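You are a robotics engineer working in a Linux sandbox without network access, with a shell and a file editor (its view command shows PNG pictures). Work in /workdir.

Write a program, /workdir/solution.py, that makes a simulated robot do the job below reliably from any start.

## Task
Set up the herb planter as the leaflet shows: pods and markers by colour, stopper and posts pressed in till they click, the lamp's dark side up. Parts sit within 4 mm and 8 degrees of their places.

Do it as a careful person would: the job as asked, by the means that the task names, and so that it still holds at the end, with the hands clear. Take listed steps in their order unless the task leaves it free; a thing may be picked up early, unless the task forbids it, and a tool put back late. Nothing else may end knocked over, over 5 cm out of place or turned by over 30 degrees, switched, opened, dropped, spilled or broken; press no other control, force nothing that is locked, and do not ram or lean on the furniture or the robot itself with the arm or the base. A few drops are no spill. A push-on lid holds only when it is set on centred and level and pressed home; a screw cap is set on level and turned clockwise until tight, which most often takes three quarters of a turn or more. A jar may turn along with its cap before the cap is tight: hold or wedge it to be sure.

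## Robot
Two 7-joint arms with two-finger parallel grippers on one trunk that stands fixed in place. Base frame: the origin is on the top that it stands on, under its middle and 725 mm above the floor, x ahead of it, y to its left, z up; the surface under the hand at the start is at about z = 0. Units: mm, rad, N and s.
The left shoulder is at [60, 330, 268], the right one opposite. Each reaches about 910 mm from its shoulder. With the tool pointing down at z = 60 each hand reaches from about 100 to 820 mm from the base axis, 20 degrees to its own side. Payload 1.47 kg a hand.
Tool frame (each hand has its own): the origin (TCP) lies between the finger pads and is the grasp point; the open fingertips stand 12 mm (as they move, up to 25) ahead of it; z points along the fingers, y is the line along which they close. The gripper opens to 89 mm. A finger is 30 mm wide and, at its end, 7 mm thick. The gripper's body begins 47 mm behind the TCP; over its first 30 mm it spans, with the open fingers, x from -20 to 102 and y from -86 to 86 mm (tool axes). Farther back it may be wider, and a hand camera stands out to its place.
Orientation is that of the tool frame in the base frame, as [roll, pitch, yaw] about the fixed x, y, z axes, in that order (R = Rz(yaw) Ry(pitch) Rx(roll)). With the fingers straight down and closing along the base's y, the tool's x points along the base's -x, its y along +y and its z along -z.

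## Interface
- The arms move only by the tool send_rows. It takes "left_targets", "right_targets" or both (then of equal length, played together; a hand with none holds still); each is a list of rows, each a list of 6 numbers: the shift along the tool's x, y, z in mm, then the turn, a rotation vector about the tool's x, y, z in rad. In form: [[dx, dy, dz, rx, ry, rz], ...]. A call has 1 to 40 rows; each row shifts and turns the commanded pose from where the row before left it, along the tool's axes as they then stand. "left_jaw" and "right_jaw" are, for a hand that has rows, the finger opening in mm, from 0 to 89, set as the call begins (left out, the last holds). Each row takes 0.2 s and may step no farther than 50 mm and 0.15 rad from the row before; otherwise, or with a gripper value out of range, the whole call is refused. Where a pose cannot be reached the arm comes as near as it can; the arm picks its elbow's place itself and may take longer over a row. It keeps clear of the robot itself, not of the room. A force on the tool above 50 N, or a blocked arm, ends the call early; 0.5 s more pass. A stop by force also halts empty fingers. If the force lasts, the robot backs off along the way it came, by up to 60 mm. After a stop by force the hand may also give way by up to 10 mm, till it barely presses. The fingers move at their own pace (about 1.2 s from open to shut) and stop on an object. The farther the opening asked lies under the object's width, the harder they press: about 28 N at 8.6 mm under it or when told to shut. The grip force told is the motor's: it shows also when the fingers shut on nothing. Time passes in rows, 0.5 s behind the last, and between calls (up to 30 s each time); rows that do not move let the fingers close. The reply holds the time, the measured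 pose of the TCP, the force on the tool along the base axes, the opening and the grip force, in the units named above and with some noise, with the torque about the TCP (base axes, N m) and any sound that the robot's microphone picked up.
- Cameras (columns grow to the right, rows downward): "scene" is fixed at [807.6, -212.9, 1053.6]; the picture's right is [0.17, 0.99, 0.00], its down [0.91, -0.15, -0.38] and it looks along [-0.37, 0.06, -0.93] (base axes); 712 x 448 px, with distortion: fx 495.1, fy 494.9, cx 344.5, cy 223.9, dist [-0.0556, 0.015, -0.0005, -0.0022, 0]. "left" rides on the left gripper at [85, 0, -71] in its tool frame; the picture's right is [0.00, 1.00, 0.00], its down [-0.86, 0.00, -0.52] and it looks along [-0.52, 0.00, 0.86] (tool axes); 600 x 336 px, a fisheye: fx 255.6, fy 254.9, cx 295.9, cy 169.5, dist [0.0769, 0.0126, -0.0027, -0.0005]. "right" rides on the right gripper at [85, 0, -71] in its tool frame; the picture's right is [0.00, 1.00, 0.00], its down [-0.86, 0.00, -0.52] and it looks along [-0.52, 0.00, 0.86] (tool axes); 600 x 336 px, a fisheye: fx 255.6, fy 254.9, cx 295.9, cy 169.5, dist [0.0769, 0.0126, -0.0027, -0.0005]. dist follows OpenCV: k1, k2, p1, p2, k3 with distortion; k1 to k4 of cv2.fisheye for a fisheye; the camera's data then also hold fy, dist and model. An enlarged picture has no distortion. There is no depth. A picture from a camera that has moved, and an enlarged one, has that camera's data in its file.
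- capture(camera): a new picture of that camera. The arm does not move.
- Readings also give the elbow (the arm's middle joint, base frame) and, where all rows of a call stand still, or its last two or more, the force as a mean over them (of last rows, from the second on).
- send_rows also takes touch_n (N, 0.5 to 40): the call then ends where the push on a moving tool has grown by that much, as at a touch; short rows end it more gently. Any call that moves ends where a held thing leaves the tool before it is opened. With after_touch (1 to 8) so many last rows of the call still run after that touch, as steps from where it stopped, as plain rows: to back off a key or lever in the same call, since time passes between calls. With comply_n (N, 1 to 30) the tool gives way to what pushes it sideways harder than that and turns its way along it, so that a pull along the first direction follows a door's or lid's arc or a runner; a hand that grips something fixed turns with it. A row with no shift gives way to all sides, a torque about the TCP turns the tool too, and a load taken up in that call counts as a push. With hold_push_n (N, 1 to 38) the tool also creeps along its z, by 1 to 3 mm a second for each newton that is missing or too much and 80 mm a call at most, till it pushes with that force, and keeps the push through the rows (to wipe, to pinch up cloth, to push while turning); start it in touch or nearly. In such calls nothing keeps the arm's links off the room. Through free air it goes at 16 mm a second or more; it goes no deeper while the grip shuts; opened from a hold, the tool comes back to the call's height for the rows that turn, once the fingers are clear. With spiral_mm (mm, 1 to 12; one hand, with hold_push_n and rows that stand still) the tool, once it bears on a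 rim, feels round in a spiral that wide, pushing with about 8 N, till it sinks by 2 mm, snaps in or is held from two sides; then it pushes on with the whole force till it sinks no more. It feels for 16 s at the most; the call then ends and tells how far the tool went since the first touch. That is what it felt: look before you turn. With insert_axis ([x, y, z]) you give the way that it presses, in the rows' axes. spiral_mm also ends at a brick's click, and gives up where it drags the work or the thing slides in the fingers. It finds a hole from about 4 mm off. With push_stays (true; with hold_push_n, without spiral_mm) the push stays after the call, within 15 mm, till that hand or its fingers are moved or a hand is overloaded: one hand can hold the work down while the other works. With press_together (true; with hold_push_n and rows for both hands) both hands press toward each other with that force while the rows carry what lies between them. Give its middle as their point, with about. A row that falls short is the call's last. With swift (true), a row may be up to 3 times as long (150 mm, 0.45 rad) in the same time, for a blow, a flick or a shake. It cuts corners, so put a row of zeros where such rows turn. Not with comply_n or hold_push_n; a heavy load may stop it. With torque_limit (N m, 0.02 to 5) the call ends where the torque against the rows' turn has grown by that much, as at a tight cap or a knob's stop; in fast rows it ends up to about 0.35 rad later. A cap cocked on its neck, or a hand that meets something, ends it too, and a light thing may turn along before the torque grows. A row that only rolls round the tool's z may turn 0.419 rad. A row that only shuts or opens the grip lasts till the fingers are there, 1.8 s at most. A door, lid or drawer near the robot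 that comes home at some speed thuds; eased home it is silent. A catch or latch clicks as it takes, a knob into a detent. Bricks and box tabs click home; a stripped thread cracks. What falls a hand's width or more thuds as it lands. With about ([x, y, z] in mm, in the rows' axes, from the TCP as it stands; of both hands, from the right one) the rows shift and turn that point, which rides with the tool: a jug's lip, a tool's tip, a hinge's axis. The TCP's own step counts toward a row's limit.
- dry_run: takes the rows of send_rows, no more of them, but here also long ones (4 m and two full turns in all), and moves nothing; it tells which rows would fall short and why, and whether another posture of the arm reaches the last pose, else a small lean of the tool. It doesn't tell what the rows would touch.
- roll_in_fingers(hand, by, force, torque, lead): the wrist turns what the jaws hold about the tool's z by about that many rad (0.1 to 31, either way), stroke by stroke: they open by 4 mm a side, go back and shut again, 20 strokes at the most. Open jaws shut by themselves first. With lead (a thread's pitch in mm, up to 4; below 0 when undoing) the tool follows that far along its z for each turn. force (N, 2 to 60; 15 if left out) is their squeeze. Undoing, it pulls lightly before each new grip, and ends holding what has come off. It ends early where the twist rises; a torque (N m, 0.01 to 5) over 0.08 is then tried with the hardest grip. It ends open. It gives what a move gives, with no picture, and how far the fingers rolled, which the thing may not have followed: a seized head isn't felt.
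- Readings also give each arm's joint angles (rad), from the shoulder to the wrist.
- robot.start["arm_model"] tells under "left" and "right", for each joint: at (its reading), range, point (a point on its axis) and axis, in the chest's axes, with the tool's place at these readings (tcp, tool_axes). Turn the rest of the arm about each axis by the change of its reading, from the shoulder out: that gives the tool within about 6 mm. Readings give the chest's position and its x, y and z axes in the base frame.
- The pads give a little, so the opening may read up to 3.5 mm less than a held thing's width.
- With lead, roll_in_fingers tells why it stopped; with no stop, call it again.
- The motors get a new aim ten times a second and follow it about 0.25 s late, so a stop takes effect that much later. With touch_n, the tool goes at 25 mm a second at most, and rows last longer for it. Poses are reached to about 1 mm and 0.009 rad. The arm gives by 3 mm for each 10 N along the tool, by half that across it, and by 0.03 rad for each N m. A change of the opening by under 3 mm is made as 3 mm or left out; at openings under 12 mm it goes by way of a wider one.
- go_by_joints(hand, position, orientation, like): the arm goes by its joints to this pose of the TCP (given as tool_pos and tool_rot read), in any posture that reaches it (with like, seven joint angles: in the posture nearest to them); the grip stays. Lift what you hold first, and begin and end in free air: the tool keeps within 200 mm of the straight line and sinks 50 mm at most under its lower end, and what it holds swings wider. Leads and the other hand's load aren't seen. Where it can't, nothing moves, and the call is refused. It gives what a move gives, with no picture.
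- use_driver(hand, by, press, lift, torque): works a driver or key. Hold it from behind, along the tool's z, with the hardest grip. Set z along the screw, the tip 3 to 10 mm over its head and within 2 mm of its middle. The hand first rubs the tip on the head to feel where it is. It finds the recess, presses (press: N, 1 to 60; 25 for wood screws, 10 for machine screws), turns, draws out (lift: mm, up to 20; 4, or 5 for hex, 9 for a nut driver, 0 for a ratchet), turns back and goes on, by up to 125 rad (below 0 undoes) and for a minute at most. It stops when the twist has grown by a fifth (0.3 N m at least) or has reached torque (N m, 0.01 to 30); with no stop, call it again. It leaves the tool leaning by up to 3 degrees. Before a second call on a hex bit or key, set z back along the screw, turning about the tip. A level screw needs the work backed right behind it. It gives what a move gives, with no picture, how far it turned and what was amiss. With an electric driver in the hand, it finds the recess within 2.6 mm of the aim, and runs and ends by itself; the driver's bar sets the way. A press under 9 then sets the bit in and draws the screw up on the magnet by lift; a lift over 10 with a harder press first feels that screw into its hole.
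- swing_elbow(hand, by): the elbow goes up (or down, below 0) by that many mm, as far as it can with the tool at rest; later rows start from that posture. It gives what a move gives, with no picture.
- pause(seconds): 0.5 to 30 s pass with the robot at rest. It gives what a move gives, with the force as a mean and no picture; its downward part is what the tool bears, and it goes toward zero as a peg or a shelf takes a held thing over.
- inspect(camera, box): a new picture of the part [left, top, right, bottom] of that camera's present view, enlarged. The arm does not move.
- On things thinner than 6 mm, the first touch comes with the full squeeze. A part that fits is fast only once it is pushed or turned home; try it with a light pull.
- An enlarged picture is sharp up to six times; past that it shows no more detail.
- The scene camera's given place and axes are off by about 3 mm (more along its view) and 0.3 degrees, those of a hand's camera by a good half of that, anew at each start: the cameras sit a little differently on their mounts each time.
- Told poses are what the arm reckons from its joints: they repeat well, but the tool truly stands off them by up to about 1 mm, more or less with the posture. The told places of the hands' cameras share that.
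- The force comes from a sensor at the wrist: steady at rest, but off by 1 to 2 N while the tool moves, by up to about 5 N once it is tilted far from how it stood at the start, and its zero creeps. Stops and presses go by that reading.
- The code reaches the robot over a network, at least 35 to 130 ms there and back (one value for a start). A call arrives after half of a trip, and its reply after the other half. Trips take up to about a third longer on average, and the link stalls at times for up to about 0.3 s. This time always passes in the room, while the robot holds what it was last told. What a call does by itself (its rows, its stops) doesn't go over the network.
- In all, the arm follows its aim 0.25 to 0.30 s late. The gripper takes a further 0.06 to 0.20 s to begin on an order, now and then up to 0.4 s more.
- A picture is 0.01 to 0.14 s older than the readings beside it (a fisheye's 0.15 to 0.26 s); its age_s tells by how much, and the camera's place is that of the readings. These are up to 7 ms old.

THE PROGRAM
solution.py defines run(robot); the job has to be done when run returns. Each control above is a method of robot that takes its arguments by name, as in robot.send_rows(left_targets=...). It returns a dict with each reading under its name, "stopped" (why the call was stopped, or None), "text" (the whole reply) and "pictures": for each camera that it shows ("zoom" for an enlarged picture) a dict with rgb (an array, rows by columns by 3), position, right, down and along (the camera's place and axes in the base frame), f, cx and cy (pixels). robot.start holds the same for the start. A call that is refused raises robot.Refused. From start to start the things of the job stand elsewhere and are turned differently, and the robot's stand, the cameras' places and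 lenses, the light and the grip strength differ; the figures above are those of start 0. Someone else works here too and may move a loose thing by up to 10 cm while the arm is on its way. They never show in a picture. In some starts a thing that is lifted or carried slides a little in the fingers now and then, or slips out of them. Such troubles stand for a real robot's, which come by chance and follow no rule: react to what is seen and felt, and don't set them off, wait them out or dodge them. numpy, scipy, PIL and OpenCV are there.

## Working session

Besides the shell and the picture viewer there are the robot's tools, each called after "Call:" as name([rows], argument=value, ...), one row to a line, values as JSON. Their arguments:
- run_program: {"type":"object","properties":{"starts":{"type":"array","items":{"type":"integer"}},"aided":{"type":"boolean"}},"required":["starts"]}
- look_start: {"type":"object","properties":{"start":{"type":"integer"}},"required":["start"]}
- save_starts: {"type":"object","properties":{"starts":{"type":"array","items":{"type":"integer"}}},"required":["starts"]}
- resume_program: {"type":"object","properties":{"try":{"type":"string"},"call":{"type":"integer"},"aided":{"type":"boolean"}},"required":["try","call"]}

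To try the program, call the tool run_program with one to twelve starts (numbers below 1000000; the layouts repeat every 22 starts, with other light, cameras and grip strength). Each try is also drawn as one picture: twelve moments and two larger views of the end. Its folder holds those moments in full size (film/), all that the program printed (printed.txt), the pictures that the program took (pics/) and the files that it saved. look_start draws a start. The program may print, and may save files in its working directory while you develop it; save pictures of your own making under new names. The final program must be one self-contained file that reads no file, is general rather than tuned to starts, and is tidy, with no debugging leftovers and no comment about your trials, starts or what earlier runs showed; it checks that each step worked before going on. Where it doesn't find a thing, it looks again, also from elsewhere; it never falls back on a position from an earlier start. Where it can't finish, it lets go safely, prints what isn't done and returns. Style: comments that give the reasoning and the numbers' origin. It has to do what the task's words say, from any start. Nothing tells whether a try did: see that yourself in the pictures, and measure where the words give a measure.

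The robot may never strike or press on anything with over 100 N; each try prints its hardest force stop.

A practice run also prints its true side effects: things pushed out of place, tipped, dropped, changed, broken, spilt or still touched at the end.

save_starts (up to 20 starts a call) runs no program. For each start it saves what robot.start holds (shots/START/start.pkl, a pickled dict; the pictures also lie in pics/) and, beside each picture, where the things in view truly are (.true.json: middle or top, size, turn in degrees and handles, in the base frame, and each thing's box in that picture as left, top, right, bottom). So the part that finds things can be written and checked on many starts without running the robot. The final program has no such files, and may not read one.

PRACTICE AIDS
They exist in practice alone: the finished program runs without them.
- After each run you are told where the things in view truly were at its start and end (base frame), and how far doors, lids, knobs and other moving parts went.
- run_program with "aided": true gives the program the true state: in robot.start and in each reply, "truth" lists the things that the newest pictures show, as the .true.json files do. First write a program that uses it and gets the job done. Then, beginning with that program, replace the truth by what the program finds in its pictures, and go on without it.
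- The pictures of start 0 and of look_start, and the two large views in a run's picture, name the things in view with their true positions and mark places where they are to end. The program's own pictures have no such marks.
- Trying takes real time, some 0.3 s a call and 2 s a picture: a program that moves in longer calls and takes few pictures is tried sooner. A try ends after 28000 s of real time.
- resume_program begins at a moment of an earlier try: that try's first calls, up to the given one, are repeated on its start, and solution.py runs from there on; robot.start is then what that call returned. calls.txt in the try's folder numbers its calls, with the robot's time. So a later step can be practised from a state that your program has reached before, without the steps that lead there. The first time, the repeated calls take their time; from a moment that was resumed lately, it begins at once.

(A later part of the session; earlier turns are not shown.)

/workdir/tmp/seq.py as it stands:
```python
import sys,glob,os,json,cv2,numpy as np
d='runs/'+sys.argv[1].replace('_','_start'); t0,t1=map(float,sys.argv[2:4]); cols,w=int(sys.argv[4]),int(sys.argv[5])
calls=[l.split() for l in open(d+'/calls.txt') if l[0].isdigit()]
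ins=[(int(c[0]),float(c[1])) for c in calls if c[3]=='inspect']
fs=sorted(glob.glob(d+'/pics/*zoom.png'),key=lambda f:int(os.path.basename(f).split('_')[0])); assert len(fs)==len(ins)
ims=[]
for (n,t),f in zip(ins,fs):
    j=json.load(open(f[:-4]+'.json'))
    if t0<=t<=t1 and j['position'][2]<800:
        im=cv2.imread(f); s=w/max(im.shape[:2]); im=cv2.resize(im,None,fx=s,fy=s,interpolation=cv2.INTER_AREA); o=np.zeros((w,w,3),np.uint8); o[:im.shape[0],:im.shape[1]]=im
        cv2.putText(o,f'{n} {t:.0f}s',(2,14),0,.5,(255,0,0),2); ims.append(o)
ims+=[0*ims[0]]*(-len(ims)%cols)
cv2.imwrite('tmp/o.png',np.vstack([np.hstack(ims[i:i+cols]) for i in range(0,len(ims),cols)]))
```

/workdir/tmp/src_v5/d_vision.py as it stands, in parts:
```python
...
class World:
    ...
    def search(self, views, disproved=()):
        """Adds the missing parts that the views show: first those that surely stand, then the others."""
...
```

Call:
run_program(starts=[276,277,278,279,280,281,282,283,284,285,286])

```text
start 276: the program ran to its end; ended at 719 s after 600 calls; force stops 0; side effects: none; picture: runs/050_start276/film.png
truly, at the start (base frame, mm): herb planter middle [540.0, -69.0, 42.0], turned 135.0 degrees; seed basket middle [676.0, -368.0, 34.0], turned -22.0 degrees; green seed pod middle [656.0, -257.0, 36.0], turned 69.0 degrees; seedling dome middle [567.0, 60.0, 31.0], turned 65.0 degrees; green herb marker middle [233.0, 48.0, 52.0], turned 135.0 degrees; seed basket middle [791.0, -389.0, 22.0], turned -162.0 degrees; purple seed pod middle [349.0, 23.0, 36.0], turned 135.0 degrees; seedling dome middle [407.0, 91.0, 31.0], turned 57.0 degrees; purple herb marker middle [320.0, 136.0, 52.0], turned 135.0 degrees; seed basket middle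 [605.0, -337.0, 34.0], turned 135.0 degrees; red seed pod middle [740.0, -231.0, 36.0], turned -84.0 degrees; seedling dome middle [484.0, 128.0, 31.0], turned 147.0 degrees; red herb marker middle [277.0, 92.0, 52.0], turned 135.0 degrees; grow lamp middle [456.0, -154.0, 59.0], turned 135.0 degrees; filler stopper middle [289.0, 33.0, 22.0], turned 135.0 degrees; lamp post middle [562.0, -302.0, 79.0], turned 135.0 degrees
truly, at the end (base frame, mm): herb planter middle [540.0, -69.0, 42.0], turned 135.0 degrees; seed basket middle [599.0, -109.0, 62.0], turned 15.0 degrees; green seed pod middle [600.0, -110.0, 68.0], turned 74.0 degrees; seedling dome middle [500.0, -10.0, 91.0], turned 13.0 degrees; green herb marker middle [544.0, -114.0, 80.0], turned -45.0 degrees; seed basket middle [499.0, -10.0, 62.0], turned -103.0 degrees; purple seed pod middle [550.0, -59.0, 68.0], turned 115.0 degrees; seedling dome middle [598.0, -109.0, 91.0], turned 69.0 degrees; purple herb marker middle [494.0, -65.0, 80.0], turned -45.0 degrees; seed basket middle [549.0, -59.0, 62.0], turned 47.0 degrees; red seed pod middle [498.0, -10.0, 68.0], turned -42.0 degrees; seedling dome middle [549.0, -59.0, 91.0], turned 80.0 degrees; red herb marker middle [445.0, -16.0, 80.0], turned -45.0 degrees; grow lamp middle [525.0, -84.0, 167.0], turned 135.0 degrees; filler stopper middle [647.0, -143.0, 74.0], turned -174.0 degrees; lamp post middle [430.0, 10.0, 107.0], turned -124.0 degrees
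The planter is set up.

start 277: the program ran to its end; ended at 1143 s after 930 calls; force stops 0; side effects: none; picture: runs/050_start277/film.png
truly, at the start (base frame, mm): herb planter middle [538.0, 225.0, 42.0], turned 178.0 degrees; seed basket middle [850.0, 175.0, 34.0], turned 67.0 degrees; green seed pod middle [752.0, 170.0, 36.0], turned 175.0 degrees; seedling dome middle [583.0, 326.0, 31.0], turned -160.0 degrees; green herb marker middle [235.0, 99.0, 52.0], turned 178.0 degrees; seed basket middle [869.0, 83.0, 34.0], turned -74.0 degrees; purple seed pod middle [336.0, 161.0, 36.0], turned 178.0 degrees; seedling dome middle [444.0, 365.0, 26.0], turned 178.0 degrees; purple herb marker middle [238.0, 223.0, 52.0], turned 178.0 degrees; seed basket middle [803.0, 81.0, 34.0], turned -82.0 degrees; red seed pod middle [728.0, 272.0, 36.0], turned 22.0 degrees; seedling dome middle [369.0, 339.0, 31.0], turned -125.0 degrees; red herb marker middle [236.0, 161.0, 52.0], turned 178.0 degrees; grow lamp middle [535.0, 106.0, 59.0], turned 178.0 degrees; filler stopper middle [285.0, 127.0, 22.0], turned 178.0 degrees; lamp post middle [714.0, 71.0, 79.0], turned 178.0 degrees
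truly, at the end (base frame, mm): herb planter middle [538.0, 226.0, 42.0], turned 178.0 degrees; seed basket middle [608.0, 236.0, 62.0], turned 77.0 degrees; green seed pod middle [607.0, 236.0, 68.0], turned 169.0 degrees; seedling dome middle [608.0, 236.0, 91.0], turned 47.0 degrees; green herb marker middle [573.0, 194.0, 80.0], turned -1.0 degrees; seed basket middle [539.0, 237.0, 62.0], turned -68.0 degrees; purple seed pod middle [539.0, 236.0, 68.0], turned -139.0 degrees; seedling dome middle [469.0, 240.0, 91.0], turned -108.0 degrees; purple herb marker middle [502.0, 197.0, 80.0], turned 178.0 degrees; seed basket middle [469.0, 240.0, 62.0], turned -62.0 degrees; red seed pod middle [469.0, 239.0, 68.0], turned 3.0 degrees; seedling dome middle [539.0, 238.0, 91.0], turned -134.0 degrees; red herb marker middle [433.0, 199.0, 80.0], turned 178.0 degrees; grow lamp middle [537.0, 204.0, 167.0], turned 179.0 degrees; filler stopper middle [667.0, 244.0, 74.0], turned -34.0 degrees; lamp post middle [404.0, 207.0, 107.0], turned -64.0 degrees
Setback: the dome has left its place.
Setback: no dome is to be found.
Setback: the dome is not between the fingers.
The planter is set up.

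start 278: the program ran to its end; ended at 710 s after 579 calls; force stops 0; side effects: none; picture: runs/050_start278/film.png
truly, at the start (base frame, mm): herb planter middle [530.0, -150.0, 42.0], turned 90.0 degrees; seed basket middle [462.0, -511.0, 28.0], turned -146.0 degrees; green seed pod middle [460.0, -385.0, 36.0], turned 90.0 degrees; seedling dome middle [660.0, 194.0, 25.0], turned 90.0 degrees; green herb marker middle [396.0, 150.0, 52.0], turned 90.0 degrees; seed basket middle [344.0, -512.0, 27.0], turned 146.0 degrees; purple seed pod middle [480.0, 42.0, 36.0], turned 68.0 degrees; seedling dome middle [636.0, 28.0, 31.0], turned -64.0 degrees; purple herb marker middle [520.0, 150.0, 52.0], turned 90.0 degrees; seed basket middle [405.0, -392.0, 34.0], turned 97.0 degrees; red seed pod middle [588.0, -388.0, 36.0], turned -79.0 degrees; seedling dome middle [667.0, -165.0, 26.0], turned 26.0 degrees; red herb marker middle [458.0, 150.0, 52.0], turned 90.0 degrees; grow lamp middle [410.0, -150.0, 59.0], turned 90.0 degrees; filler stopper middle [425.0, 100.0, 22.0], turned 90.0 degrees; lamp post middle [380.0, -330.0, 79.0], turned 90.0 degrees
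truly, at the end (base frame, mm): herb planter middle [530.0, -150.0, 42.0], turned 90.0 degrees; seed basket middle [542.0, -150.0, 62.0], turned -100.0 degrees; green seed pod middle [542.0, -219.0, 68.0], turned 116.0 degrees; seedling dome middle [541.0, -149.0, 91.0], turned 6.0 degrees; green herb marker middle [500.0, -184.0, 80.0], turned 90.0 degrees; seed basket middle [542.0, -219.0, 62.0], turned -151.0 degrees; purple seed pod middle [542.0, -149.0, 68.0], turned 11.0 degrees; seedling dome middle [542.0, -220.0, 91.0], turned -72.0 degrees; purple herb marker middle [501.0, -114.0, 80.0], turned 90.0 degrees; seed basket middle [542.0, -79.0, 62.0], turned 161.0 degrees; red seed pod middle [543.0, -80.0, 68.0], turned -49.0 degrees; seedling dome middle [542.0, -79.0, 91.0], turned 86.0 degrees; red herb marker middle [500.0, -44.0, 80.0], turned 90.0 degrees; grow lamp middle [508.0, -150.0, 167.0], turned 90.0 degrees; filler stopper middle [552.0, -278.0, 74.0], turned 34.0 degrees; lamp post middle [508.0, -16.0, 107.0], turned 154.0 degrees
The planter is set up.

start 279: the program ran to its end; ended at 711 s after 592 calls; force stops 0; side effects: none; picture: runs/050_start279/film.png
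truly, at the start (base frame, mm): herb planter middle [552.0, -156.0, 42.0], turned 135.0 degrees; seed basket middle [643.0, -454.0, 34.0], turned -25.0 degrees; green seed pod middle [653.0, -371.0, 36.0], turned -164.0 degrees; seedling dome middle [648.0, -61.0, 26.0], turned -61.0 degrees; green herb marker middle [245.0, -38.0, 52.0], turned 135.0 degrees; seed basket middle [734.0, -511.0, 22.0], turned -105.0 degrees; purple seed pod middle [382.0, -31.0, 36.0], turned -24.0 degrees; seedling dome middle [404.0, 117.0, 31.0], turned -74.0 degrees; purple herb marker middle [332.0, 49.0, 52.0], turned 135.0 degrees; seed basket middle [696.0, -139.0, 34.0], turned -163.0 degrees; red seed pod middle [759.0, -243.0, 36.0], turned -109.0 degrees; seedling dome middle [434.0, 13.0, 31.0], turned 150.0 degrees; red herb marker middle [288.0, 6.0, 52.0], turned 135.0 degrees; grow lamp middle [467.0, -240.0, 59.0], turned 135.0 degrees; filler stopper middle [301.0, -53.0, 22.0], turned 135.0 degrees; lamp post middle [573.0, -389.0, 79.0], turned 135.0 degrees
truly, at the end (base frame, mm): herb planter middle [552.0, -156.0, 42.0], turned 135.0 degrees; seed basket middle [611.0, -196.0, 62.0], turned -3.0 degrees; green seed pod middle [611.0, -195.0, 68.0], turned -151.0 degrees; seedling dome middle [510.0, -97.0, 91.0], turned -107.0 degrees; green herb marker middle [555.0, -201.0, 80.0], turned -45.0 degrees; seed basket middle [511.0, -96.0, 62.0], turned -59.0 degrees; purple seed pod middle [561.0, -146.0, 68.0], turned -47.0 degrees; seedling dome middle [559.0, -146.0, 91.0], turned -134.0 degrees; purple herb marker middle [506.0, -152.0, 80.0], turned -45.0 degrees; seed basket middle [561.0, -146.0, 62.0], turned -160.0 degrees; red seed pod middle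 [510.0, -96.0, 68.0], turned -77.0 degrees; seedling dome middle [610.0, -196.0, 91.0], turned 51.0 degrees; red herb marker middle [455.0, -102.0, 80.0], turned -45.0 degrees; grow lamp middle [536.0, -171.0, 167.0], turned 135.0 degrees; filler stopper middle [658.0, -231.0, 74.0], turned -173.0 degrees; lamp post middle [631.0, -266.0, 107.0], turned 148.0 degrees
The planter is set up.

start 280: the program ran to its end; ended at 791 s after 626 calls; force stops 0; side effects: none; picture: runs/050_start280/film.png
truly, at the start (base frame, mm): herb planter middle [530.0, -50.0, 42.0], turned 90.0 degrees; seed basket middle [501.0, -425.0, 22.0], turned -159.0 degrees; green seed pod middle [460.0, -285.0, 36.0], turned 90.0 degrees; seedling dome middle [335.0, 244.0, 26.0], turned -146.0 degrees; green herb marker middle [396.0, 250.0, 52.0], turned 90.0 degrees; seed basket middle [425.0, -406.0, 28.0], turned -40.0 degrees; purple seed pod middle [497.0, 180.0, 36.0], turned 69.0 degrees; seedling dome middle [644.0, 222.0, 31.0], turned 155.0 degrees; purple herb marker middle [520.0, 250.0, 52.0], turned 90.0 degrees; seed basket middle [373.0, -302.0, 34.0], turned 64.0 degrees; red seed pod middle [571.0, -318.0, 36.0], turned -41.0 degrees; seedling dome middle [626.0, -69.0, 31.0], turned -2.0 degrees; red herb marker middle [458.0, 250.0, 52.0], turned 90.0 degrees; grow lamp middle [410.0, -50.0, 59.0], turned 90.0 degrees; filler stopper middle [425.0, 200.0, 22.0], turned 90.0 degrees; lamp post middle [380.0, -230.0, 79.0], turned 90.0 degrees
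truly, at the end (base frame, mm): herb planter middle [530.0, -50.0, 42.0], turned 90.0 degrees; seed basket middle [542.0, -119.0, 62.0], turned -105.0 degrees; green seed pod middle [542.0, -119.0, 68.0], turned 110.0 degrees; seedling dome middle [543.0, -49.0, 91.0], turned 153.0 degrees; green herb marker middle [500.0, -85.0, 80.0], turned 90.0 degrees; seed basket middle [543.0, -50.0, 62.0], turned 92.0 degrees; purple seed pod middle [543.0, -50.0, 68.0], turned 56.0 degrees; seedling dome middle [542.0, 21.0, 91.0], turned 105.0 degrees; purple herb marker middle [500.0, -15.0, 80.0], turned 90.0 degrees; seed basket middle [542.0, 20.0, 62.0], turned 32.0 degrees; red seed pod middle [543.0, 21.0, 68.0], turned -32.0 degrees; seedling dome middle [542.0, -119.0, 91.0], turned 21.0 degrees; red herb marker middle [501.0, 55.0, 80.0], turned 90.0 degrees; grow lamp middle [509.0, -49.0, 167.0], turned 90.0 degrees; filler stopper middle [552.0, -178.0, 74.0], turned -37.0 degrees; lamp post middle [508.0, -184.0, 107.0], turned 71.0 degrees
Setback: the purple pod is not between the fingers.
The planter is set up.

start 281: the program ran to its end; ended at 859 s after 687 calls; force stops 0; side effects: none; picture: runs/050_start281/film.png
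truly, at the start (base frame, mm): herb planter middle [530.0, 0.0, 42.0], turned 90.0 degrees; seed basket middle [496.0, -361.0, 27.0], turned -14.0 degrees; green seed pod middle [460.0, -235.0, 36.0], turned 90.0 degrees; seedling dome middle [371.0, -45.0, 31.0], turned -89.0 degrees; green herb marker middle [396.0, 300.0, 52.0], turned 90.0 degrees; seed basket middle [326.0, -307.0, 22.0], turned -104.0 degrees; purple seed pod middle [460.0, 200.0, 36.0], turned 90.0 degrees; seedling dome middle [624.0, 283.0, 31.0], turned -77.0 degrees; purple herb marker middle [520.0, 300.0, 52.0], turned 90.0 degrees; seed basket middle [301.0, -100.0, 22.0], turned 80.0 degrees; red seed pod middle [563.0, -224.0, 36.0], turned 128.0 degrees; seedling dome middle [660.0, 127.0, 28.0], turned -48.0 degrees; red herb marker middle [458.0, 300.0, 52.0], turned 90.0 degrees; grow lamp middle [410.0, 0.0, 59.0], turned 90.0 degrees; filler stopper middle [425.0, 250.0, 22.0], turned 90.0 degrees; lamp post middle [380.0, -180.0, 79.0], turned 90.0 degrees
truly, at the end (base frame, mm): herb planter middle [530.0, 0.0, 42.0], turned 90.0 degrees; seed basket middle [542.0, -69.0, 62.0], turned 74.0 degrees; green seed pod middle [542.0, -70.0, 68.0], turned 110.0 degrees; seedling dome middle [542.0, 71.0, 91.0], turned -127.0 degrees; green herb marker middle [501.0, -34.0, 80.0], turned 90.0 degrees; seed basket middle [542.0, 0.0, 62.0], turned -164.0 degrees; purple seed pod middle [542.0, 1.0, 68.0], turned 82.0 degrees; seedling dome middle [542.0, -69.0, 91.0], turned -110.0 degrees; purple herb marker middle [500.0, 35.0, 80.0], turned 90.0 degrees; seed basket middle [543.0, 70.0, 62.0], turned -44.0 degrees; red seed pod middle [543.0, 71.0, 68.0], turned 168.0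 degrees; seedling dome middle [541.0, 1.0, 91.0], turned -103.0 degrees; red herb marker middle [500.0, 105.0, 80.0], turned 90.0 degrees; grow lamp middle [507.0, 1.0, 167.0], turned 90.0 degrees; filler stopper middle [552.0, -128.0, 74.0], turned 146.0 degrees; lamp post middle [508.0, 134.0, 107.0], turned -151.0 degrees
Setback: the basket is not between the fingers.
The planter is set up.

start 282: the program ran to its end; ended at 813 s after 664 calls; force stops 0; side effects: none; picture: runs/050_start282/film.png
truly, at the start (base frame, mm): herb planter middle [540.0, 235.0, 42.0], turned 178.0 degrees; seed basket middle [832.0, 176.0, 34.0], turned -14.0 degrees; green seed pod middle [772.0, 156.0, 36.0], turned 178.0 degrees; seedling dome middle [479.0, 63.0, 31.0], turned -91.0 degrees; green herb marker middle [235.0, 114.0, 52.0], turned 178.0 degrees; seed basket middle [908.0, 227.0, 22.0], turned -26.0 degrees; purple seed pod middle [355.0, 153.0, 36.0], turned 75.0 degrees; seedling dome middle [217.0, 334.0, 31.0], turned 17.0 degrees; purple herb marker middle [240.0, 238.0, 52.0], turned 178.0 degrees; seed basket middle [567.0, 3.0, 22.0], turned 1.0 degrees; red seed pod middle [760.0, 265.0, 36.0], turned -139.0 degrees; seedling dome middle [533.0, 352.0, 31.0], turned -24.0 degrees; red herb marker middle [237.0, 176.0, 52.0], turned 178.0 degrees; grow lamp middle [535.0, 115.0, 59.0], turned 178.0 degrees; filler stopper middle [286.0, 141.0, 22.0], turned 178.0 degrees; lamp post middle [714.0, 78.0, 79.0], turned 178.0 degrees
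truly, at the end (base frame, mm): herb planter middle [540.0, 235.0, 42.0], turned 178.0 degrees; seed basket middle [611.0, 245.0, 62.0], turned -32.0 degrees; green seed pod middle [611.0, 245.0, 68.0], turned 170.0 degrees; seedling dome middle [541.0, 248.0, 91.0], turned -20.0 degrees; green herb marker middle [573.0, 204.0, 80.0], turned -2.0 degrees; seed basket middle [541.0, 247.0, 62.0], turned -31.0 degrees; purple seed pod middle [541.0, 246.0, 68.0], turned 144.0 degrees; seedling dome middle [471.0, 250.0, 91.0], turned -99.0 degrees; purple herb marker middle [505.0, 206.0, 80.0], turned 178.0 degrees; seed basket middle [471.0, 251.0, 62.0], turned 133.0 degrees; red seed pod middle [472.0, 251.0, 68.0], turned -133.0 degrees; seedling dome middle [610.0, 244.0, 91.0], turned -79.0 degrees; red herb marker middle [434.0, 209.0, 80.0], turned 178.0 degrees; grow lamp middle [539.0, 214.0, 167.0], turned 178.0 degrees; filler stopper middle [669.0, 252.0, 74.0], turned -59.0 degrees; lamp post middle [405.0, 219.0, 107.0], turned -72.0 degrees
Setback: the stopper is not between the fingers.
The planter is set up.

start 283: the program ran to its end; ended at 820 s after 672 calls; force stops 0; side effects: none; picture: runs/050_start283/film.png
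truly, at the start (base frame, mm): herb planter middle [548.0, -138.0, 42.0], turned 88.0 degrees; seed basket middle [461.0, -528.0, 21.0], turned 174.0 degrees; green seed pod middle [475.0, -386.0, 36.0], turned 9.0 degrees; seedling dome middle [571.0, 67.0, 31.0], turned 88.0 degrees; green herb marker middle [426.0, 167.0, 52.0], turned 88.0 degrees; seed basket middle [393.0, -489.0, 28.0], turned 21.0 degrees; purple seed pod middle [503.0, 51.0, 36.0], turned -179.0 degrees; seedling dome middle [629.0, 149.0, 31.0], turned 88.0 degrees; purple herb marker middle [550.0, 162.0, 52.0], turned 88.0 degrees; seed basket middle [366.0, -211.0, 34.0], turned 176.0 degrees; red seed pod middle [582.0, -379.0, 36.0], turned -69.0 degrees; seedling dome middle [662.0, -29.0, 31.0], turned -71.0 degrees; red herb marker middle [488.0, 165.0, 52.0], turned 88.0 degrees; grow lamp middle [428.0, -133.0, 59.0], turned 88.0 degrees; filler stopper middle [453.0, 116.0, 22.0], turned 88.0 degrees; lamp post middle [391.0, -312.0, 79.0], turned 88.0 degrees
truly, at the end (base frame, mm): herb planter middle [548.0, -138.0, 42.0], turned 88.0 degrees; seed basket middle [563.0, -68.0, 62.0], turned -18.0 degrees; green seed pod middle [559.0, -209.0, 68.0], turned 35.0 degrees; seedling dome middle [557.0, -208.0, 91.0], turned 73.0 degrees; green herb marker middle [516.0, -170.0, 80.0], turned 88.0 degrees; seed basket middle [561.0, -138.0, 62.0], turned 110.0 degrees; purple seed pod middle [562.0, -139.0, 68.0], turned 106.0 degrees; seedling dome middle [562.0, -68.0, 91.0], turned 42.0 degrees; purple herb marker middle [519.0, -102.0, 80.0], turned 88.0 degrees; seed basket middle [558.0, -209.0, 62.0], turned -176.0 degrees; red seed pod middle [562.0, -67.0, 68.0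], turned -33.0 degrees; seedling dome middle [560.0, -139.0, 91.0], turned -43.0 degrees; red herb marker middle [523.0, -32.0, 80.0], turned 87.0 degrees; grow lamp middle [526.0, -136.0, 167.0], turned 88.0 degrees; filler stopper middle [565.0, -266.0, 74.0], turned -112.0 degrees; lamp post middle [521.0, -271.0, 107.0], turned 81.0 degrees
Setback: the purple pod is not between the fingers.
Setback: no free path for the right hand.
The planter is set up.

start 284: the program ran to its end; ended at 741 s after 627 calls; force stops 0; side effects: none; picture: runs/050_start284/film.png
truly, at the start (base frame, mm): herb planter middle [529.0, -52.0, 42.0], turned -85.0 degrees; seed basket middle [397.0, -448.0, 22.0], turned 49.0 degrees; green seed pod middle [462.0, -278.0, 36.0], turned 89.0 degrees; seedling dome middle [608.0, 162.0, 31.0], turned -17.0 degrees; green herb marker middle [409.0, 258.0, 52.0], turned 89.0 degrees; seed basket middle [386.0, -346.0, 34.0], turned 89.0 degrees; purple seed pod middle [490.0, 171.0, 36.0], turned 22.0 degrees; seedling dome middle [661.0, 309.0, 25.0], turned -51.0 degrees; purple herb marker middle [533.0, 256.0, 52.0], turned 89.0 degrees; seed basket middle [598.0, -313.0, 34.0], turned 14.0 degrees; red seed pod middle [516.0, -270.0, 36.0], turned -173.0 degrees; seedling dome middle [656.0, -46.0, 31.0], turned -161.0 degrees; red herb marker middle [471.0, 257.0, 52.0], turned 89.0 degrees; grow lamp middle [417.0, -42.0, 59.0], turned 89.0 degrees; filler stopper middle [437.0, 208.0, 22.0], turned 89.0 degrees; lamp post middle [383.0, -221.0, 79.0], turned 89.0 degrees
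truly, at the end (base frame, mm): herb planter middle [529.0, -52.0, 42.0], turned -85.0 degrees; seed basket middle [512.0, 17.0, 62.0], turned 102.0 degrees; green seed pod middle [512.0, 17.0, 68.0], turned 103.0 degrees; seedling dome middle [517.0, -53.0, 91.0], turned -61.0 degrees; green herb marker middle [556.0, -15.0, 80.0], turned 95.0 degrees; seed basket middle [518.0, -53.0, 62.0], turned 105.0 degrees; purple seed pod middle [519.0, -52.0, 68.0], turned 16.0 degrees; seedling dome middle [523.0, -122.0, 91.0], turned -157.0 degrees; purple herb marker middle [561.0, -85.0, 80.0], turned 95.0 degrees; seed basket middle [523.0, -122.0, 62.0], turned 18.0 degrees; red seed pod middle [524.0, -122.0, 68.0], turned -150.0 degrees; seedling dome middle [511.0, 17.0, 91.0], turned -138.0 degrees; red herb marker middle [567.0, -155.0, 80.0], turned 95.0 degrees; grow lamp middle [552.0, -50.0, 167.0], turned 95.0 degrees; filler stopper middle [496.0, 74.0, 74.0], turned 158.0 degrees; lamp post middle [562.0, -184.0, 107.0], turned 144.0 degrees
The planter is set up.

start 285: the program ran to its end; ended at 752 s after 601 calls; force stops 0; side effects: none; picture: runs/050_start285/film.png
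truly, at the start (base frame, mm): herb planter middle [490.0, -21.0, 42.0], turned 135.0 degrees; seed basket middle [723.0, -175.0, 34.0], turned 66.0 degrees; green seed pod middle [607.0, -236.0, 36.0], turned 135.0 degrees; seedling dome middle [355.0, 246.0, 31.0], turned 173.0 degrees; green herb marker middle [183.0, 96.0, 52.0], turned 135.0 degrees; seed basket middle [754.0, -281.0, 22.0], turned -85.0 degrees; purple seed pod middle [299.0, 71.0, 36.0], turned 135.0 degrees; seedling dome middle [148.0, 44.0, 26.0], turned -3.0 degrees; purple herb marker middle [271.0, 184.0, 52.0], turned 135.0 degrees; seed basket middle [426.0, -209.0, 34.0], turned -29.0 degrees; red seed pod middle [650.0, -202.0, 36.0], turned 131.0 degrees; seedling dome middle [588.0, 64.0, 28.0], turned 146.0 degrees; red herb marker middle [227.0, 140.0, 52.0], turned 135.0 degrees; grow lamp middle [406.0, -106.0, 59.0], turned 135.0 degrees; filler stopper middle [239.0, 81.0, 22.0], turned 135.0 degrees; lamp post middle [512.0, -254.0, 79.0], turned 135.0 degrees
truly, at the end (base frame, mm): herb planter middle [490.0, -21.0, 42.0], turned 135.0 degrees; seed basket middle [499.0, -12.0, 62.0], turned 115.0 degrees; green seed pod middle [549.0, -61.0, 68.0], turned 147.0 degrees; seedling dome middle [549.0, -62.0, 91.0], turned 150.0 degrees; green herb marker middle [494.0, -68.0, 80.0], turned -45.0 degrees; seed basket middle [450.0, 37.0, 62.0], turned -18.0 degrees; purple seed pod middle [500.0, -12.0, 68.0], turned 129.0 degrees; seedling dome middle [498.0, -13.0, 91.0], turned 59.0 degrees; purple herb marker middle [445.0, -18.0, 80.0], turned -44.0 degrees; seed basket middle [549.0, -61.0, 62.0], turned -38.0 degrees; red seed pod middle [451.0, 37.0, 68.0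], turned 176.0 degrees; seedling dome middle [449.0, 37.0, 91.0], turned 57.0 degrees; red herb marker middle [395.0, 32.0, 80.0], turned -44.0 degrees; grow lamp middle [475.0, -36.0, 167.0], turned 135.0 degrees; filler stopper middle [597.0, -96.0, 74.0], turned 77.0 degrees; lamp post middle [380.0, 58.0, 107.0], turned -124.0 degrees
The planter is set up.

start 286: the program ran to its end; ended at 768 s after 630 calls; force stops 0; side effects: none; picture: runs/050_start286/film.png
truly, at the start (base frame, mm): herb planter middle [481.0, -156.0, 42.0], turned 135.0 degrees; seed basket middle [692.0, -337.0, 34.0], turned 168.0 degrees; green seed pod middle [622.0, -363.0, 36.0], turned 163.0 degrees; seedling dome middle [474.0, 12.0, 31.0], turned 73.0 degrees; green herb marker middle [174.0, -38.0, 52.0], turned 135.0 degrees; seed basket middle [666.0, -527.0, 21.0], turned 48.0 degrees; purple seed pod middle [286.0, -36.0, 36.0], turned 103.0 degrees; seedling dome middle [306.0, 127.0, 31.0], turned 134.0 degrees; purple herb marker middle [262.0, 49.0, 52.0], turned 135.0 degrees; seed basket middle [544.0, -424.0, 34.0], turned 135.0 degrees; red seed pod middle [658.0, -216.0, 36.0], turned 73.0 degrees; seedling dome middle [374.0, 80.0, 31.0], turned -28.0 degrees; red herb marker middle [218.0, 6.0, 52.0], turned 135.0 degrees; grow lamp middle [396.0, -240.0, 59.0], turned 135.0 degrees; filler stopper middle [230.0, -53.0, 22.0], turned 135.0 degrees; lamp post middle [502.0, -389.0, 79.0], turned 135.0 degrees
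truly, at the end (base frame, mm): herb planter middle [481.0, -156.0, 42.0], turned 135.0 degrees; seed basket middle [540.0, -196.0, 62.0], turned -179.0 degrees; green seed pod middle [541.0, -196.0, 68.0], turned 165.0 degrees; seedling dome middle [539.0, -196.0, 91.0], turned 41.0 degrees; green herb marker middle [485.0, -201.0, 80.0], turned -45.0 degrees; seed basket middle [440.0, -96.0, 62.0], turned 90.0 degrees; purple seed pod middle [490.0, -146.0, 68.0], turned 92.0 degrees; seedling dome middle [490.0, -146.0, 91.0], turned 21.0 degrees; purple herb marker middle [436.0, -152.0, 80.0], turned -45.0 degrees; seed basket middle [490.0, -147.0, 62.0], turned -145.0 degrees; red seed pod middle [441.0, -96.0, 68.0], turned 97.0 degrees; seedling dome middle [440.0, -97.0, 91.0], turned -89.0 degrees; red herb marker middle [386.0, -102.0, 80.0], turned -45.0 degrees; grow lamp middle [465.0, -171.0, 167.0], turned 135.0 degrees; filler stopper middle [587.0, -230.0, 74.0], turned -169.0 degrees; lamp post middle [560.0, -266.0, 107.0], turned 143.0 degrees
The planter is set up.
```

```bash
cd /workdir && ls runs/050_start277/film; python3 tmp/seq.py 050_277 640 900 10 160
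```

```text
00_0s.png
01_35s.png
02_83s.png
03_128s.png
04_178s.png
05_276s.png
06_379s.png
07_580s.png
08_679s.png
09_796s.png
10_981s.png
11_1143s.png
```

View /workdir/tmp/o.png

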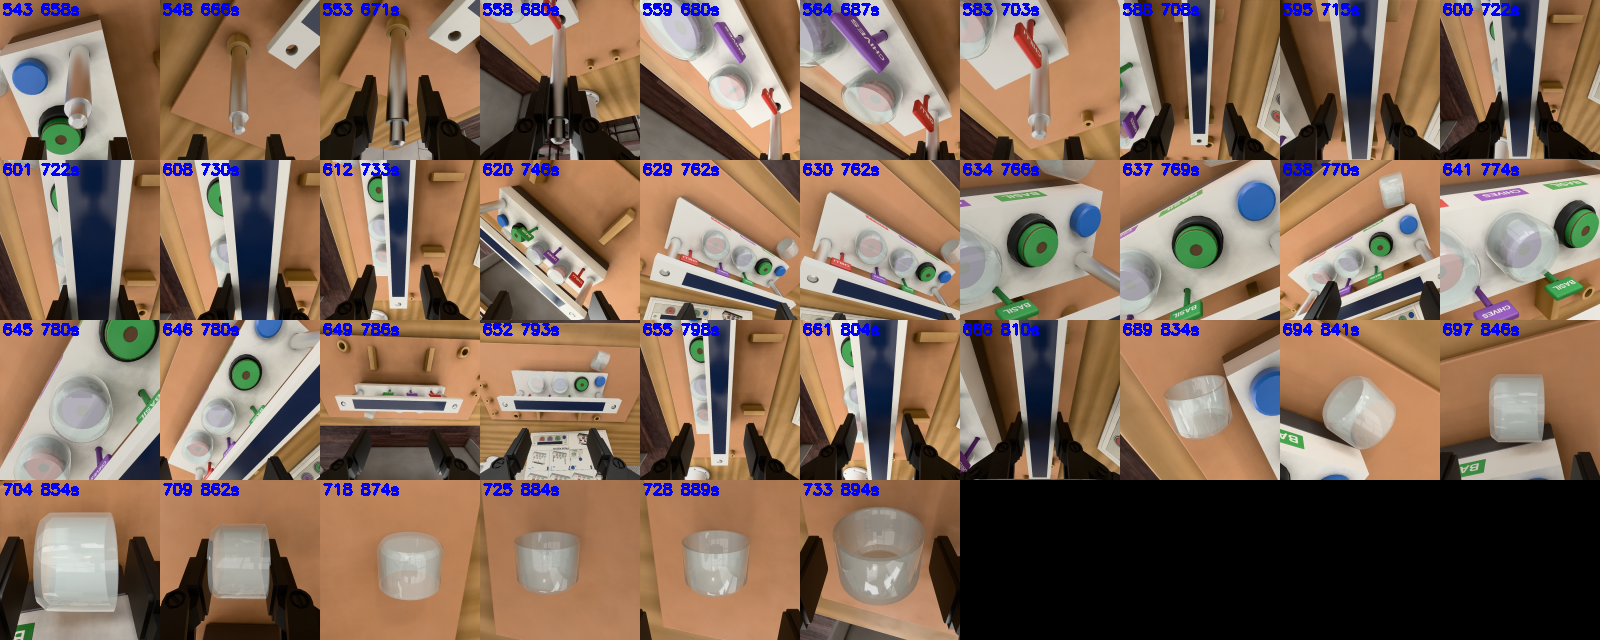

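```bash
cd /workdir && python3 tmp/seq.py 050_277 560 660 7 220; awk '$1>=490 && $1<=545 {printf "%s %s %s; ", $1,$2,$4}' runs/050_start277/calls.txt; ls runs/050_start277/pics | grep -v zoom | head
```

```text
490 605.0 send_rows; 491 605.9 send_rows; 492 606.7 send_rows; 493 607.5 send_rows; 494 608.3 send_rows; 495 609.1 send_rows; 496 610.2 send_rows; 497 611.4 send_rows; 498 612.8 send_rows; 499 614.0 pause; 500 614.1 inspect; 501 617.0 send_rows; 502 618.2 pause; 503 618.2 inspect; 504 619.3 send_rows; 505 621.7 send_rows; 506 622.5 send_rows; 507 623.7 pause; 508 623.8 inspect; 509 625.2 send_rows; 510 626.8 send_rows; 511 629.6 send_rows; 512 630.8 pause; 513 630.8 inspect; 514 630.9 inspect; 515 632.0 send_rows; 516 632.8 send_rows; 517 633.6 send_rows; 518 634.6 send_rows; 519 638.3 send_rows; 520 639.5 pause; 521 639.6 inspect; 522 640.4 send_rows; 523 641.3 send_rows; 524 642.1 send_rows; 525 642.9 send_rows; 526 643.8 send_rows; 527 644.6 send_rows; 528 645.4 send_rows; 529 646.2 send_rows; 530 647.1 send_rows; 531 647.9 send_rows; 532 648.7 send_rows; 533 649.5 send_rows; 534 650.4 send_rows; 535 651.2 send_rows; 536 652.1 send_rows; 537 653.0 send_rows; 538 653.8 send_rows; 539 654.6 send_rows; 540 655.9 send_rows; 541 657.3 send_rows; 542 658.5 pause; 543 658.5 inspect; 544 659.8 send_rows; 545 662.2 go_by_joints; 000_left.json
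000_left.png
000_right.json
000_right.png
000_scene.json
000_scene.png
```

View /workdir/tmp/o.png

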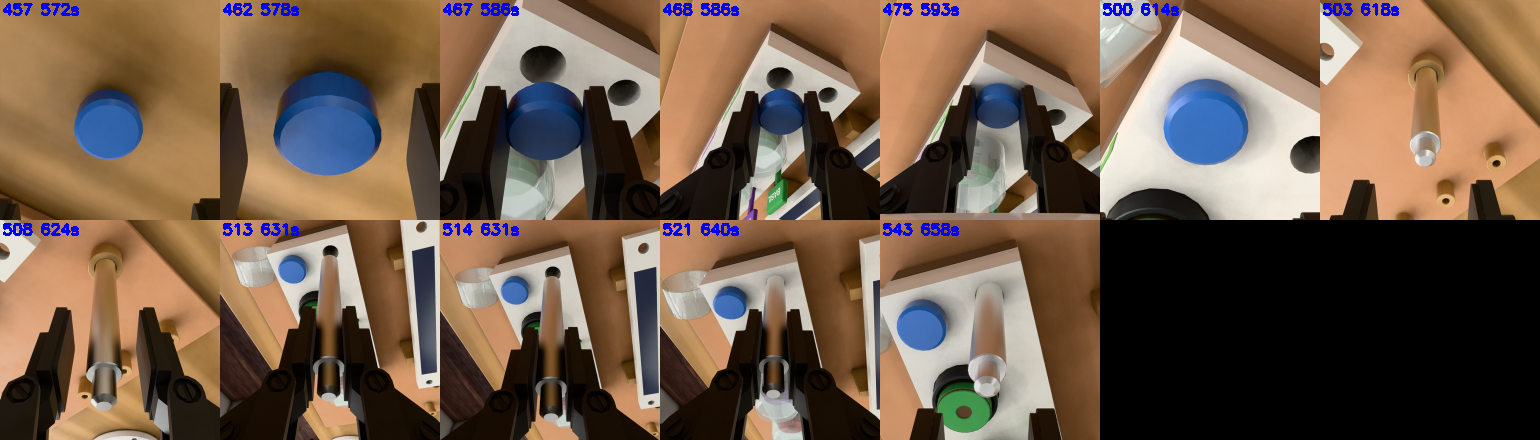

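```bash
cd /workdir && cat > solution.py <<'E'
def run(robot):
    r = robot.pause(seconds=0.5); c = robot.capture(camera='scene')
    for s in ('left', 'right'): print(s, r[s + '_tool_pos'], r[s + '_tool_rot'], r[s + '_contact_force'], r[s + '_grip_width'])
    robot.capture(camera='left'); robot.capture(camera='right')
    print([l for l in robot.start['text'].split('\n') if 'heard' in l])
E
awk '$1>=466 && $1<=490 {printf "%s %s %s; ", $1,$2,$4}' runs/050_start277/calls.txt
```

```text
466 585.7 pause; 467 585.7 inspect; 468 585.8 inspect; 469 586.9 send_rows; 470 587.7 send_rows; 471 588.5 send_rows; 472 589.3 send_rows; 473 591.4 send_rows; 474 592.5 pause; 475 592.6 inspect; 476 593.5 send_rows; 477 594.3 send_rows; 478 595.1 send_rows; 479 596.0 send_rows; 480 596.8 send_rows; 481 597.6 send_rows; 482 598.4 send_rows; 483 599.2 send_rows; 484 600.1 send_rows; 485 600.9 send_rows; 486 601.7 send_rows; 487 602.5 send_rows; 488 603.4 send_rows; 489 604.2 send_rows; 490 605.0 send_rows; 
```

Call:
resume_program(try="050_start277", call=496, aided=true)

```text
start 277: the program ran to its end; ended at 614 s after 4 calls; force stops 0; side effects: herb stopper is still touched; picture: runs/051_start277/film.png
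truly, at the start (base frame, mm): herb planter middle [538.0, 225.0, 42.0], turned 178.0 degrees; seed basket middle [850.0, 175.0, 34.0], turned 67.0 degrees; green seed pod middle [752.0, 170.0, 36.0], turned 175.0 degrees; seedling dome middle [583.0, 326.0, 31.0], turned -160.0 degrees; green herb marker middle [235.0, 99.0, 52.0], turned 178.0 degrees; seed basket middle [869.0, 83.0, 34.0], turned -74.0 degrees; purple seed pod middle [336.0, 161.0, 36.0], turned 178.0 degrees; seedling dome middle [444.0, 365.0, 26.0], turned 178.0 degrees; purple herb marker middle [238.0, 223.0, 52.0], turned 178.0 degrees; seed basket middle [803.0, 81.0, 34.0], turned -82.0 degrees; red seed pod middle [728.0, 272.0, 36.0], turned 22.0 degrees; seedling dome middle [369.0, 339.0, 31.0], turned -125.0 degrees; red herb marker middle [236.0, 161.0, 52.0], turned 178.0 degrees; grow lamp middle [535.0, 106.0, 59.0], turned 178.0 degrees; filler stopper middle [285.0, 127.0, 22.0], turned 178.0 degrees; lamp post middle [714.0, 71.0, 79.0], turned 178.0 degrees
truly, at the end (base frame, mm): herb planter middle [537.0, 225.0, 43.0], turned 179.0 degrees; seed basket middle [608.0, 236.0, 64.0], turned 78.0 degrees; green seed pod middle [609.0, 236.0, 70.0], turned 175.0 degrees; seedling dome middle [607.0, 235.0, 92.0], turned 145.0 degrees; green herb marker middle [571.0, 194.0, 81.0], turned -1.0 degrees; seed basket middle [539.0, 237.0, 63.0], turned -67.0 degrees; purple seed pod middle [539.0, 236.0, 69.0], turned -137.0 degrees; seedling dome middle [468.0, 239.0, 91.0], turned -108.0 degrees; purple herb marker middle [501.0, 196.0, 81.0], turned 178.0 degrees; seed basket middle [468.0, 239.0, 63.0], turned -65.0 degrees; red seed pod middle [469.0, 239.0, 69.0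], turned 3.0 degrees; seedling dome middle [537.0, 237.0, 92.0], turned -134.0 degrees; red herb marker middle [430.0, 197.0, 80.0], turned 178.0 degrees; grow lamp middle [535.0, 106.0, 59.0], turned 178.0 degrees; filler stopper middle [666.0, 244.0, 76.0], turned -34.0 degrees; lamp post middle [714.0, 71.0, 79.0], turned 178.0 degrees
left [666.0, 244.3, 100.7] [3.138, 0.009, 0.494] [-2.3, -0.5, -8.5] 29.6
right [380.3, -559.1, 379.8] [3.142, 0.003, -0.3] [-0.1, 0.1, 0.6] 39.3
[]
```

```bash
cd /workdir && python3 - <<'E'
import glob,re,numpy as np
F=[]
for f in sorted(glob.glob('runs/0[234]*/log.txt')):
    for l in open(f):
        m=re.search(r's press (\S+) \[(.*?)\]',l)
        if m and int(f[5:8])>=25: F.append([float(x) for x in m[2].split()])
F=np.array(F); print(len(F),np.percentile(F[:,2],[0,2,5,10,25,50,75,95,100]).round(1),np.percentile(np.hypot(F[:,0],F[:,1]),[50,95,100]).round(1))
E
grep -h -B22 "s press .* -[3-9]\.[0-9 ]*\] T" runs/04[689]*/log.txt | cut -c1-110 | tail -48
```

```text
225 [-1.9 -1.2 -0.5 -0.1  0.3  0.7  1.1  2.1  2.5] [1.2 2.3 4. ]
```

Call:
resume_program(try="050_start277", call=497, aided=true)

```text
start 277: the program ran to its end; ended at 616 s after 4 calls; force stops 0; side effects: none; picture: runs/052_start277/film.png
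truly, at the start (base frame, mm): herb planter middle [538.0, 225.0, 42.0], turned 178.0 degrees; seed basket middle [850.0, 175.0, 34.0], turned 67.0 degrees; green seed pod middle [752.0, 170.0, 36.0], turned 175.0 degrees; seedling dome middle [583.0, 326.0, 31.0], turned -160.0 degrees; green herb marker middle [235.0, 99.0, 52.0], turned 178.0 degrees; seed basket middle [869.0, 83.0, 34.0], turned -74.0 degrees; purple seed pod middle [336.0, 161.0, 36.0], turned 178.0 degrees; seedling dome middle [444.0, 365.0, 26.0], turned 178.0 degrees; purple herb marker middle [238.0, 223.0, 52.0], turned 178.0 degrees; seed basket middle [803.0, 81.0, 34.0], turned -82.0 degrees; red seed pod middle [728.0, 272.0, 36.0], turned 22.0 degrees; seedling dome middle [369.0, 339.0, 31.0], turned -125.0 degrees; red herb marker middle [236.0, 161.0, 52.0], turned 178.0 degrees; grow lamp middle [535.0, 106.0, 59.0], turned 178.0 degrees; filler stopper middle [285.0, 127.0, 22.0], turned 178.0 degrees; lamp post middle [714.0, 71.0, 79.0], turned 178.0 degrees
truly, at the end (base frame, mm): herb planter middle [538.0, 226.0, 42.0], turned 179.0 degrees; seed basket middle [608.0, 236.0, 62.0], turned 78.0 degrees; green seed pod middle [609.0, 236.0, 68.0], turned 175.0 degrees; seedling dome middle [608.0, 235.0, 91.0], turned 145.0 degrees; green herb marker middle [572.0, 195.0, 80.0], turned -1.0 degrees; seed basket middle [539.0, 237.0, 62.0], turned -68.0 degrees; purple seed pod middle [539.0, 237.0, 68.0], turned -137.0 degrees; seedling dome middle [468.0, 240.0, 91.0], turned -108.0 degrees; purple herb marker middle [501.0, 196.0, 80.0], turned 178.0 degrees; seed basket middle [469.0, 239.0, 62.0], turned -65.0 degrees; red seed pod middle [470.0, 239.0, 68.0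], turned 3.0 degrees; seedling dome middle [538.0, 238.0, 91.0], turned -134.0 degrees; red herb marker middle [431.0, 197.0, 80.0], turned 178.0 degrees; grow lamp middle [535.0, 106.0, 59.0], turned 178.0 degrees; filler stopper middle [666.0, 244.0, 74.0], turned -34.0 degrees; lamp post middle [714.0, 71.0, 79.0], turned 178.0 degrees
left [666.4, 244.6, 100.4] [3.137, 0.007, 0.495] [0.0, -0.3, 0.0] 40.3
right [380.4, -558.9, 379.9] [3.141, 0.004, -0.3] [0.0, 0.1, 0.5] 39.3
[]
```

Call:
resume_program(try="050_start277", call=499, aided=true)

```text
start 277: the program ran to its end; ended at 619 s after 4 calls; force stops 0; side effects: none; picture: runs/053_start277/film.png
truly, at the start (base frame, mm): herb planter middle [538.0, 225.0, 42.0], turned 178.0 degrees; seed basket middle [850.0, 175.0, 34.0], turned 67.0 degrees; green seed pod middle [752.0, 170.0, 36.0], turned 175.0 degrees; seedling dome middle [583.0, 326.0, 31.0], turned -160.0 degrees; green herb marker middle [235.0, 99.0, 52.0], turned 178.0 degrees; seed basket middle [869.0, 83.0, 34.0], turned -74.0 degrees; purple seed pod middle [336.0, 161.0, 36.0], turned 178.0 degrees; seedling dome middle [444.0, 365.0, 26.0], turned 178.0 degrees; purple herb marker middle [238.0, 223.0, 52.0], turned 178.0 degrees; seed basket middle [803.0, 81.0, 34.0], turned -82.0 degrees; red seed pod middle [728.0, 272.0, 36.0], turned 22.0 degrees; seedling dome middle [369.0, 339.0, 31.0], turned -125.0 degrees; red herb marker middle [236.0, 161.0, 52.0], turned 178.0 degrees; grow lamp middle [535.0, 106.0, 59.0], turned 178.0 degrees; filler stopper middle [285.0, 127.0, 22.0], turned 178.0 degrees; lamp post middle [714.0, 71.0, 79.0], turned 178.0 degrees
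truly, at the end (base frame, mm): herb planter middle [538.0, 226.0, 42.0], turned 179.0 degrees; seed basket middle [608.0, 236.0, 62.0], turned 78.0 degrees; green seed pod middle [609.0, 236.0, 68.0], turned 175.0 degrees; seedling dome middle [608.0, 235.0, 91.0], turned 145.0 degrees; green herb marker middle [572.0, 195.0, 80.0], turned -1.0 degrees; seed basket middle [539.0, 237.0, 62.0], turned -68.0 degrees; purple seed pod middle [539.0, 237.0, 68.0], turned -137.0 degrees; seedling dome middle [468.0, 240.0, 91.0], turned -108.0 degrees; purple herb marker middle [501.0, 196.0, 80.0], turned 178.0 degrees; seed basket middle [469.0, 239.0, 62.0], turned -65.0 degrees; red seed pod middle [470.0, 239.0, 68.0], turned 3.0 degrees; seedling dome middle [538.0, 238.0, 91.0], turned -134.0 degrees; red herb marker middle [431.0, 197.0, 80.0], turned 178.0 degrees; grow lamp middle [535.0, 106.0, 59.0], turned 178.0 degrees; filler stopper middle [666.0, 244.0, 74.0], turned -34.0 degrees; lamp post middle [714.0, 71.0, 79.0], turned 178.0 degrees
left [667.5, 245.2, 179.3] [3.137, 0.007, 0.495] [0.2, -0.2, -0.1] 40.3
right [380.4, -558.9, 379.9] [3.141, 0.004, -0.3] [0.0, 0.2, 0.6] 39.3
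[]
```

```bash
cd /workdir && python3 tmp/seq.py 050_277 585 615 4 400
```

```text
(no output)
```

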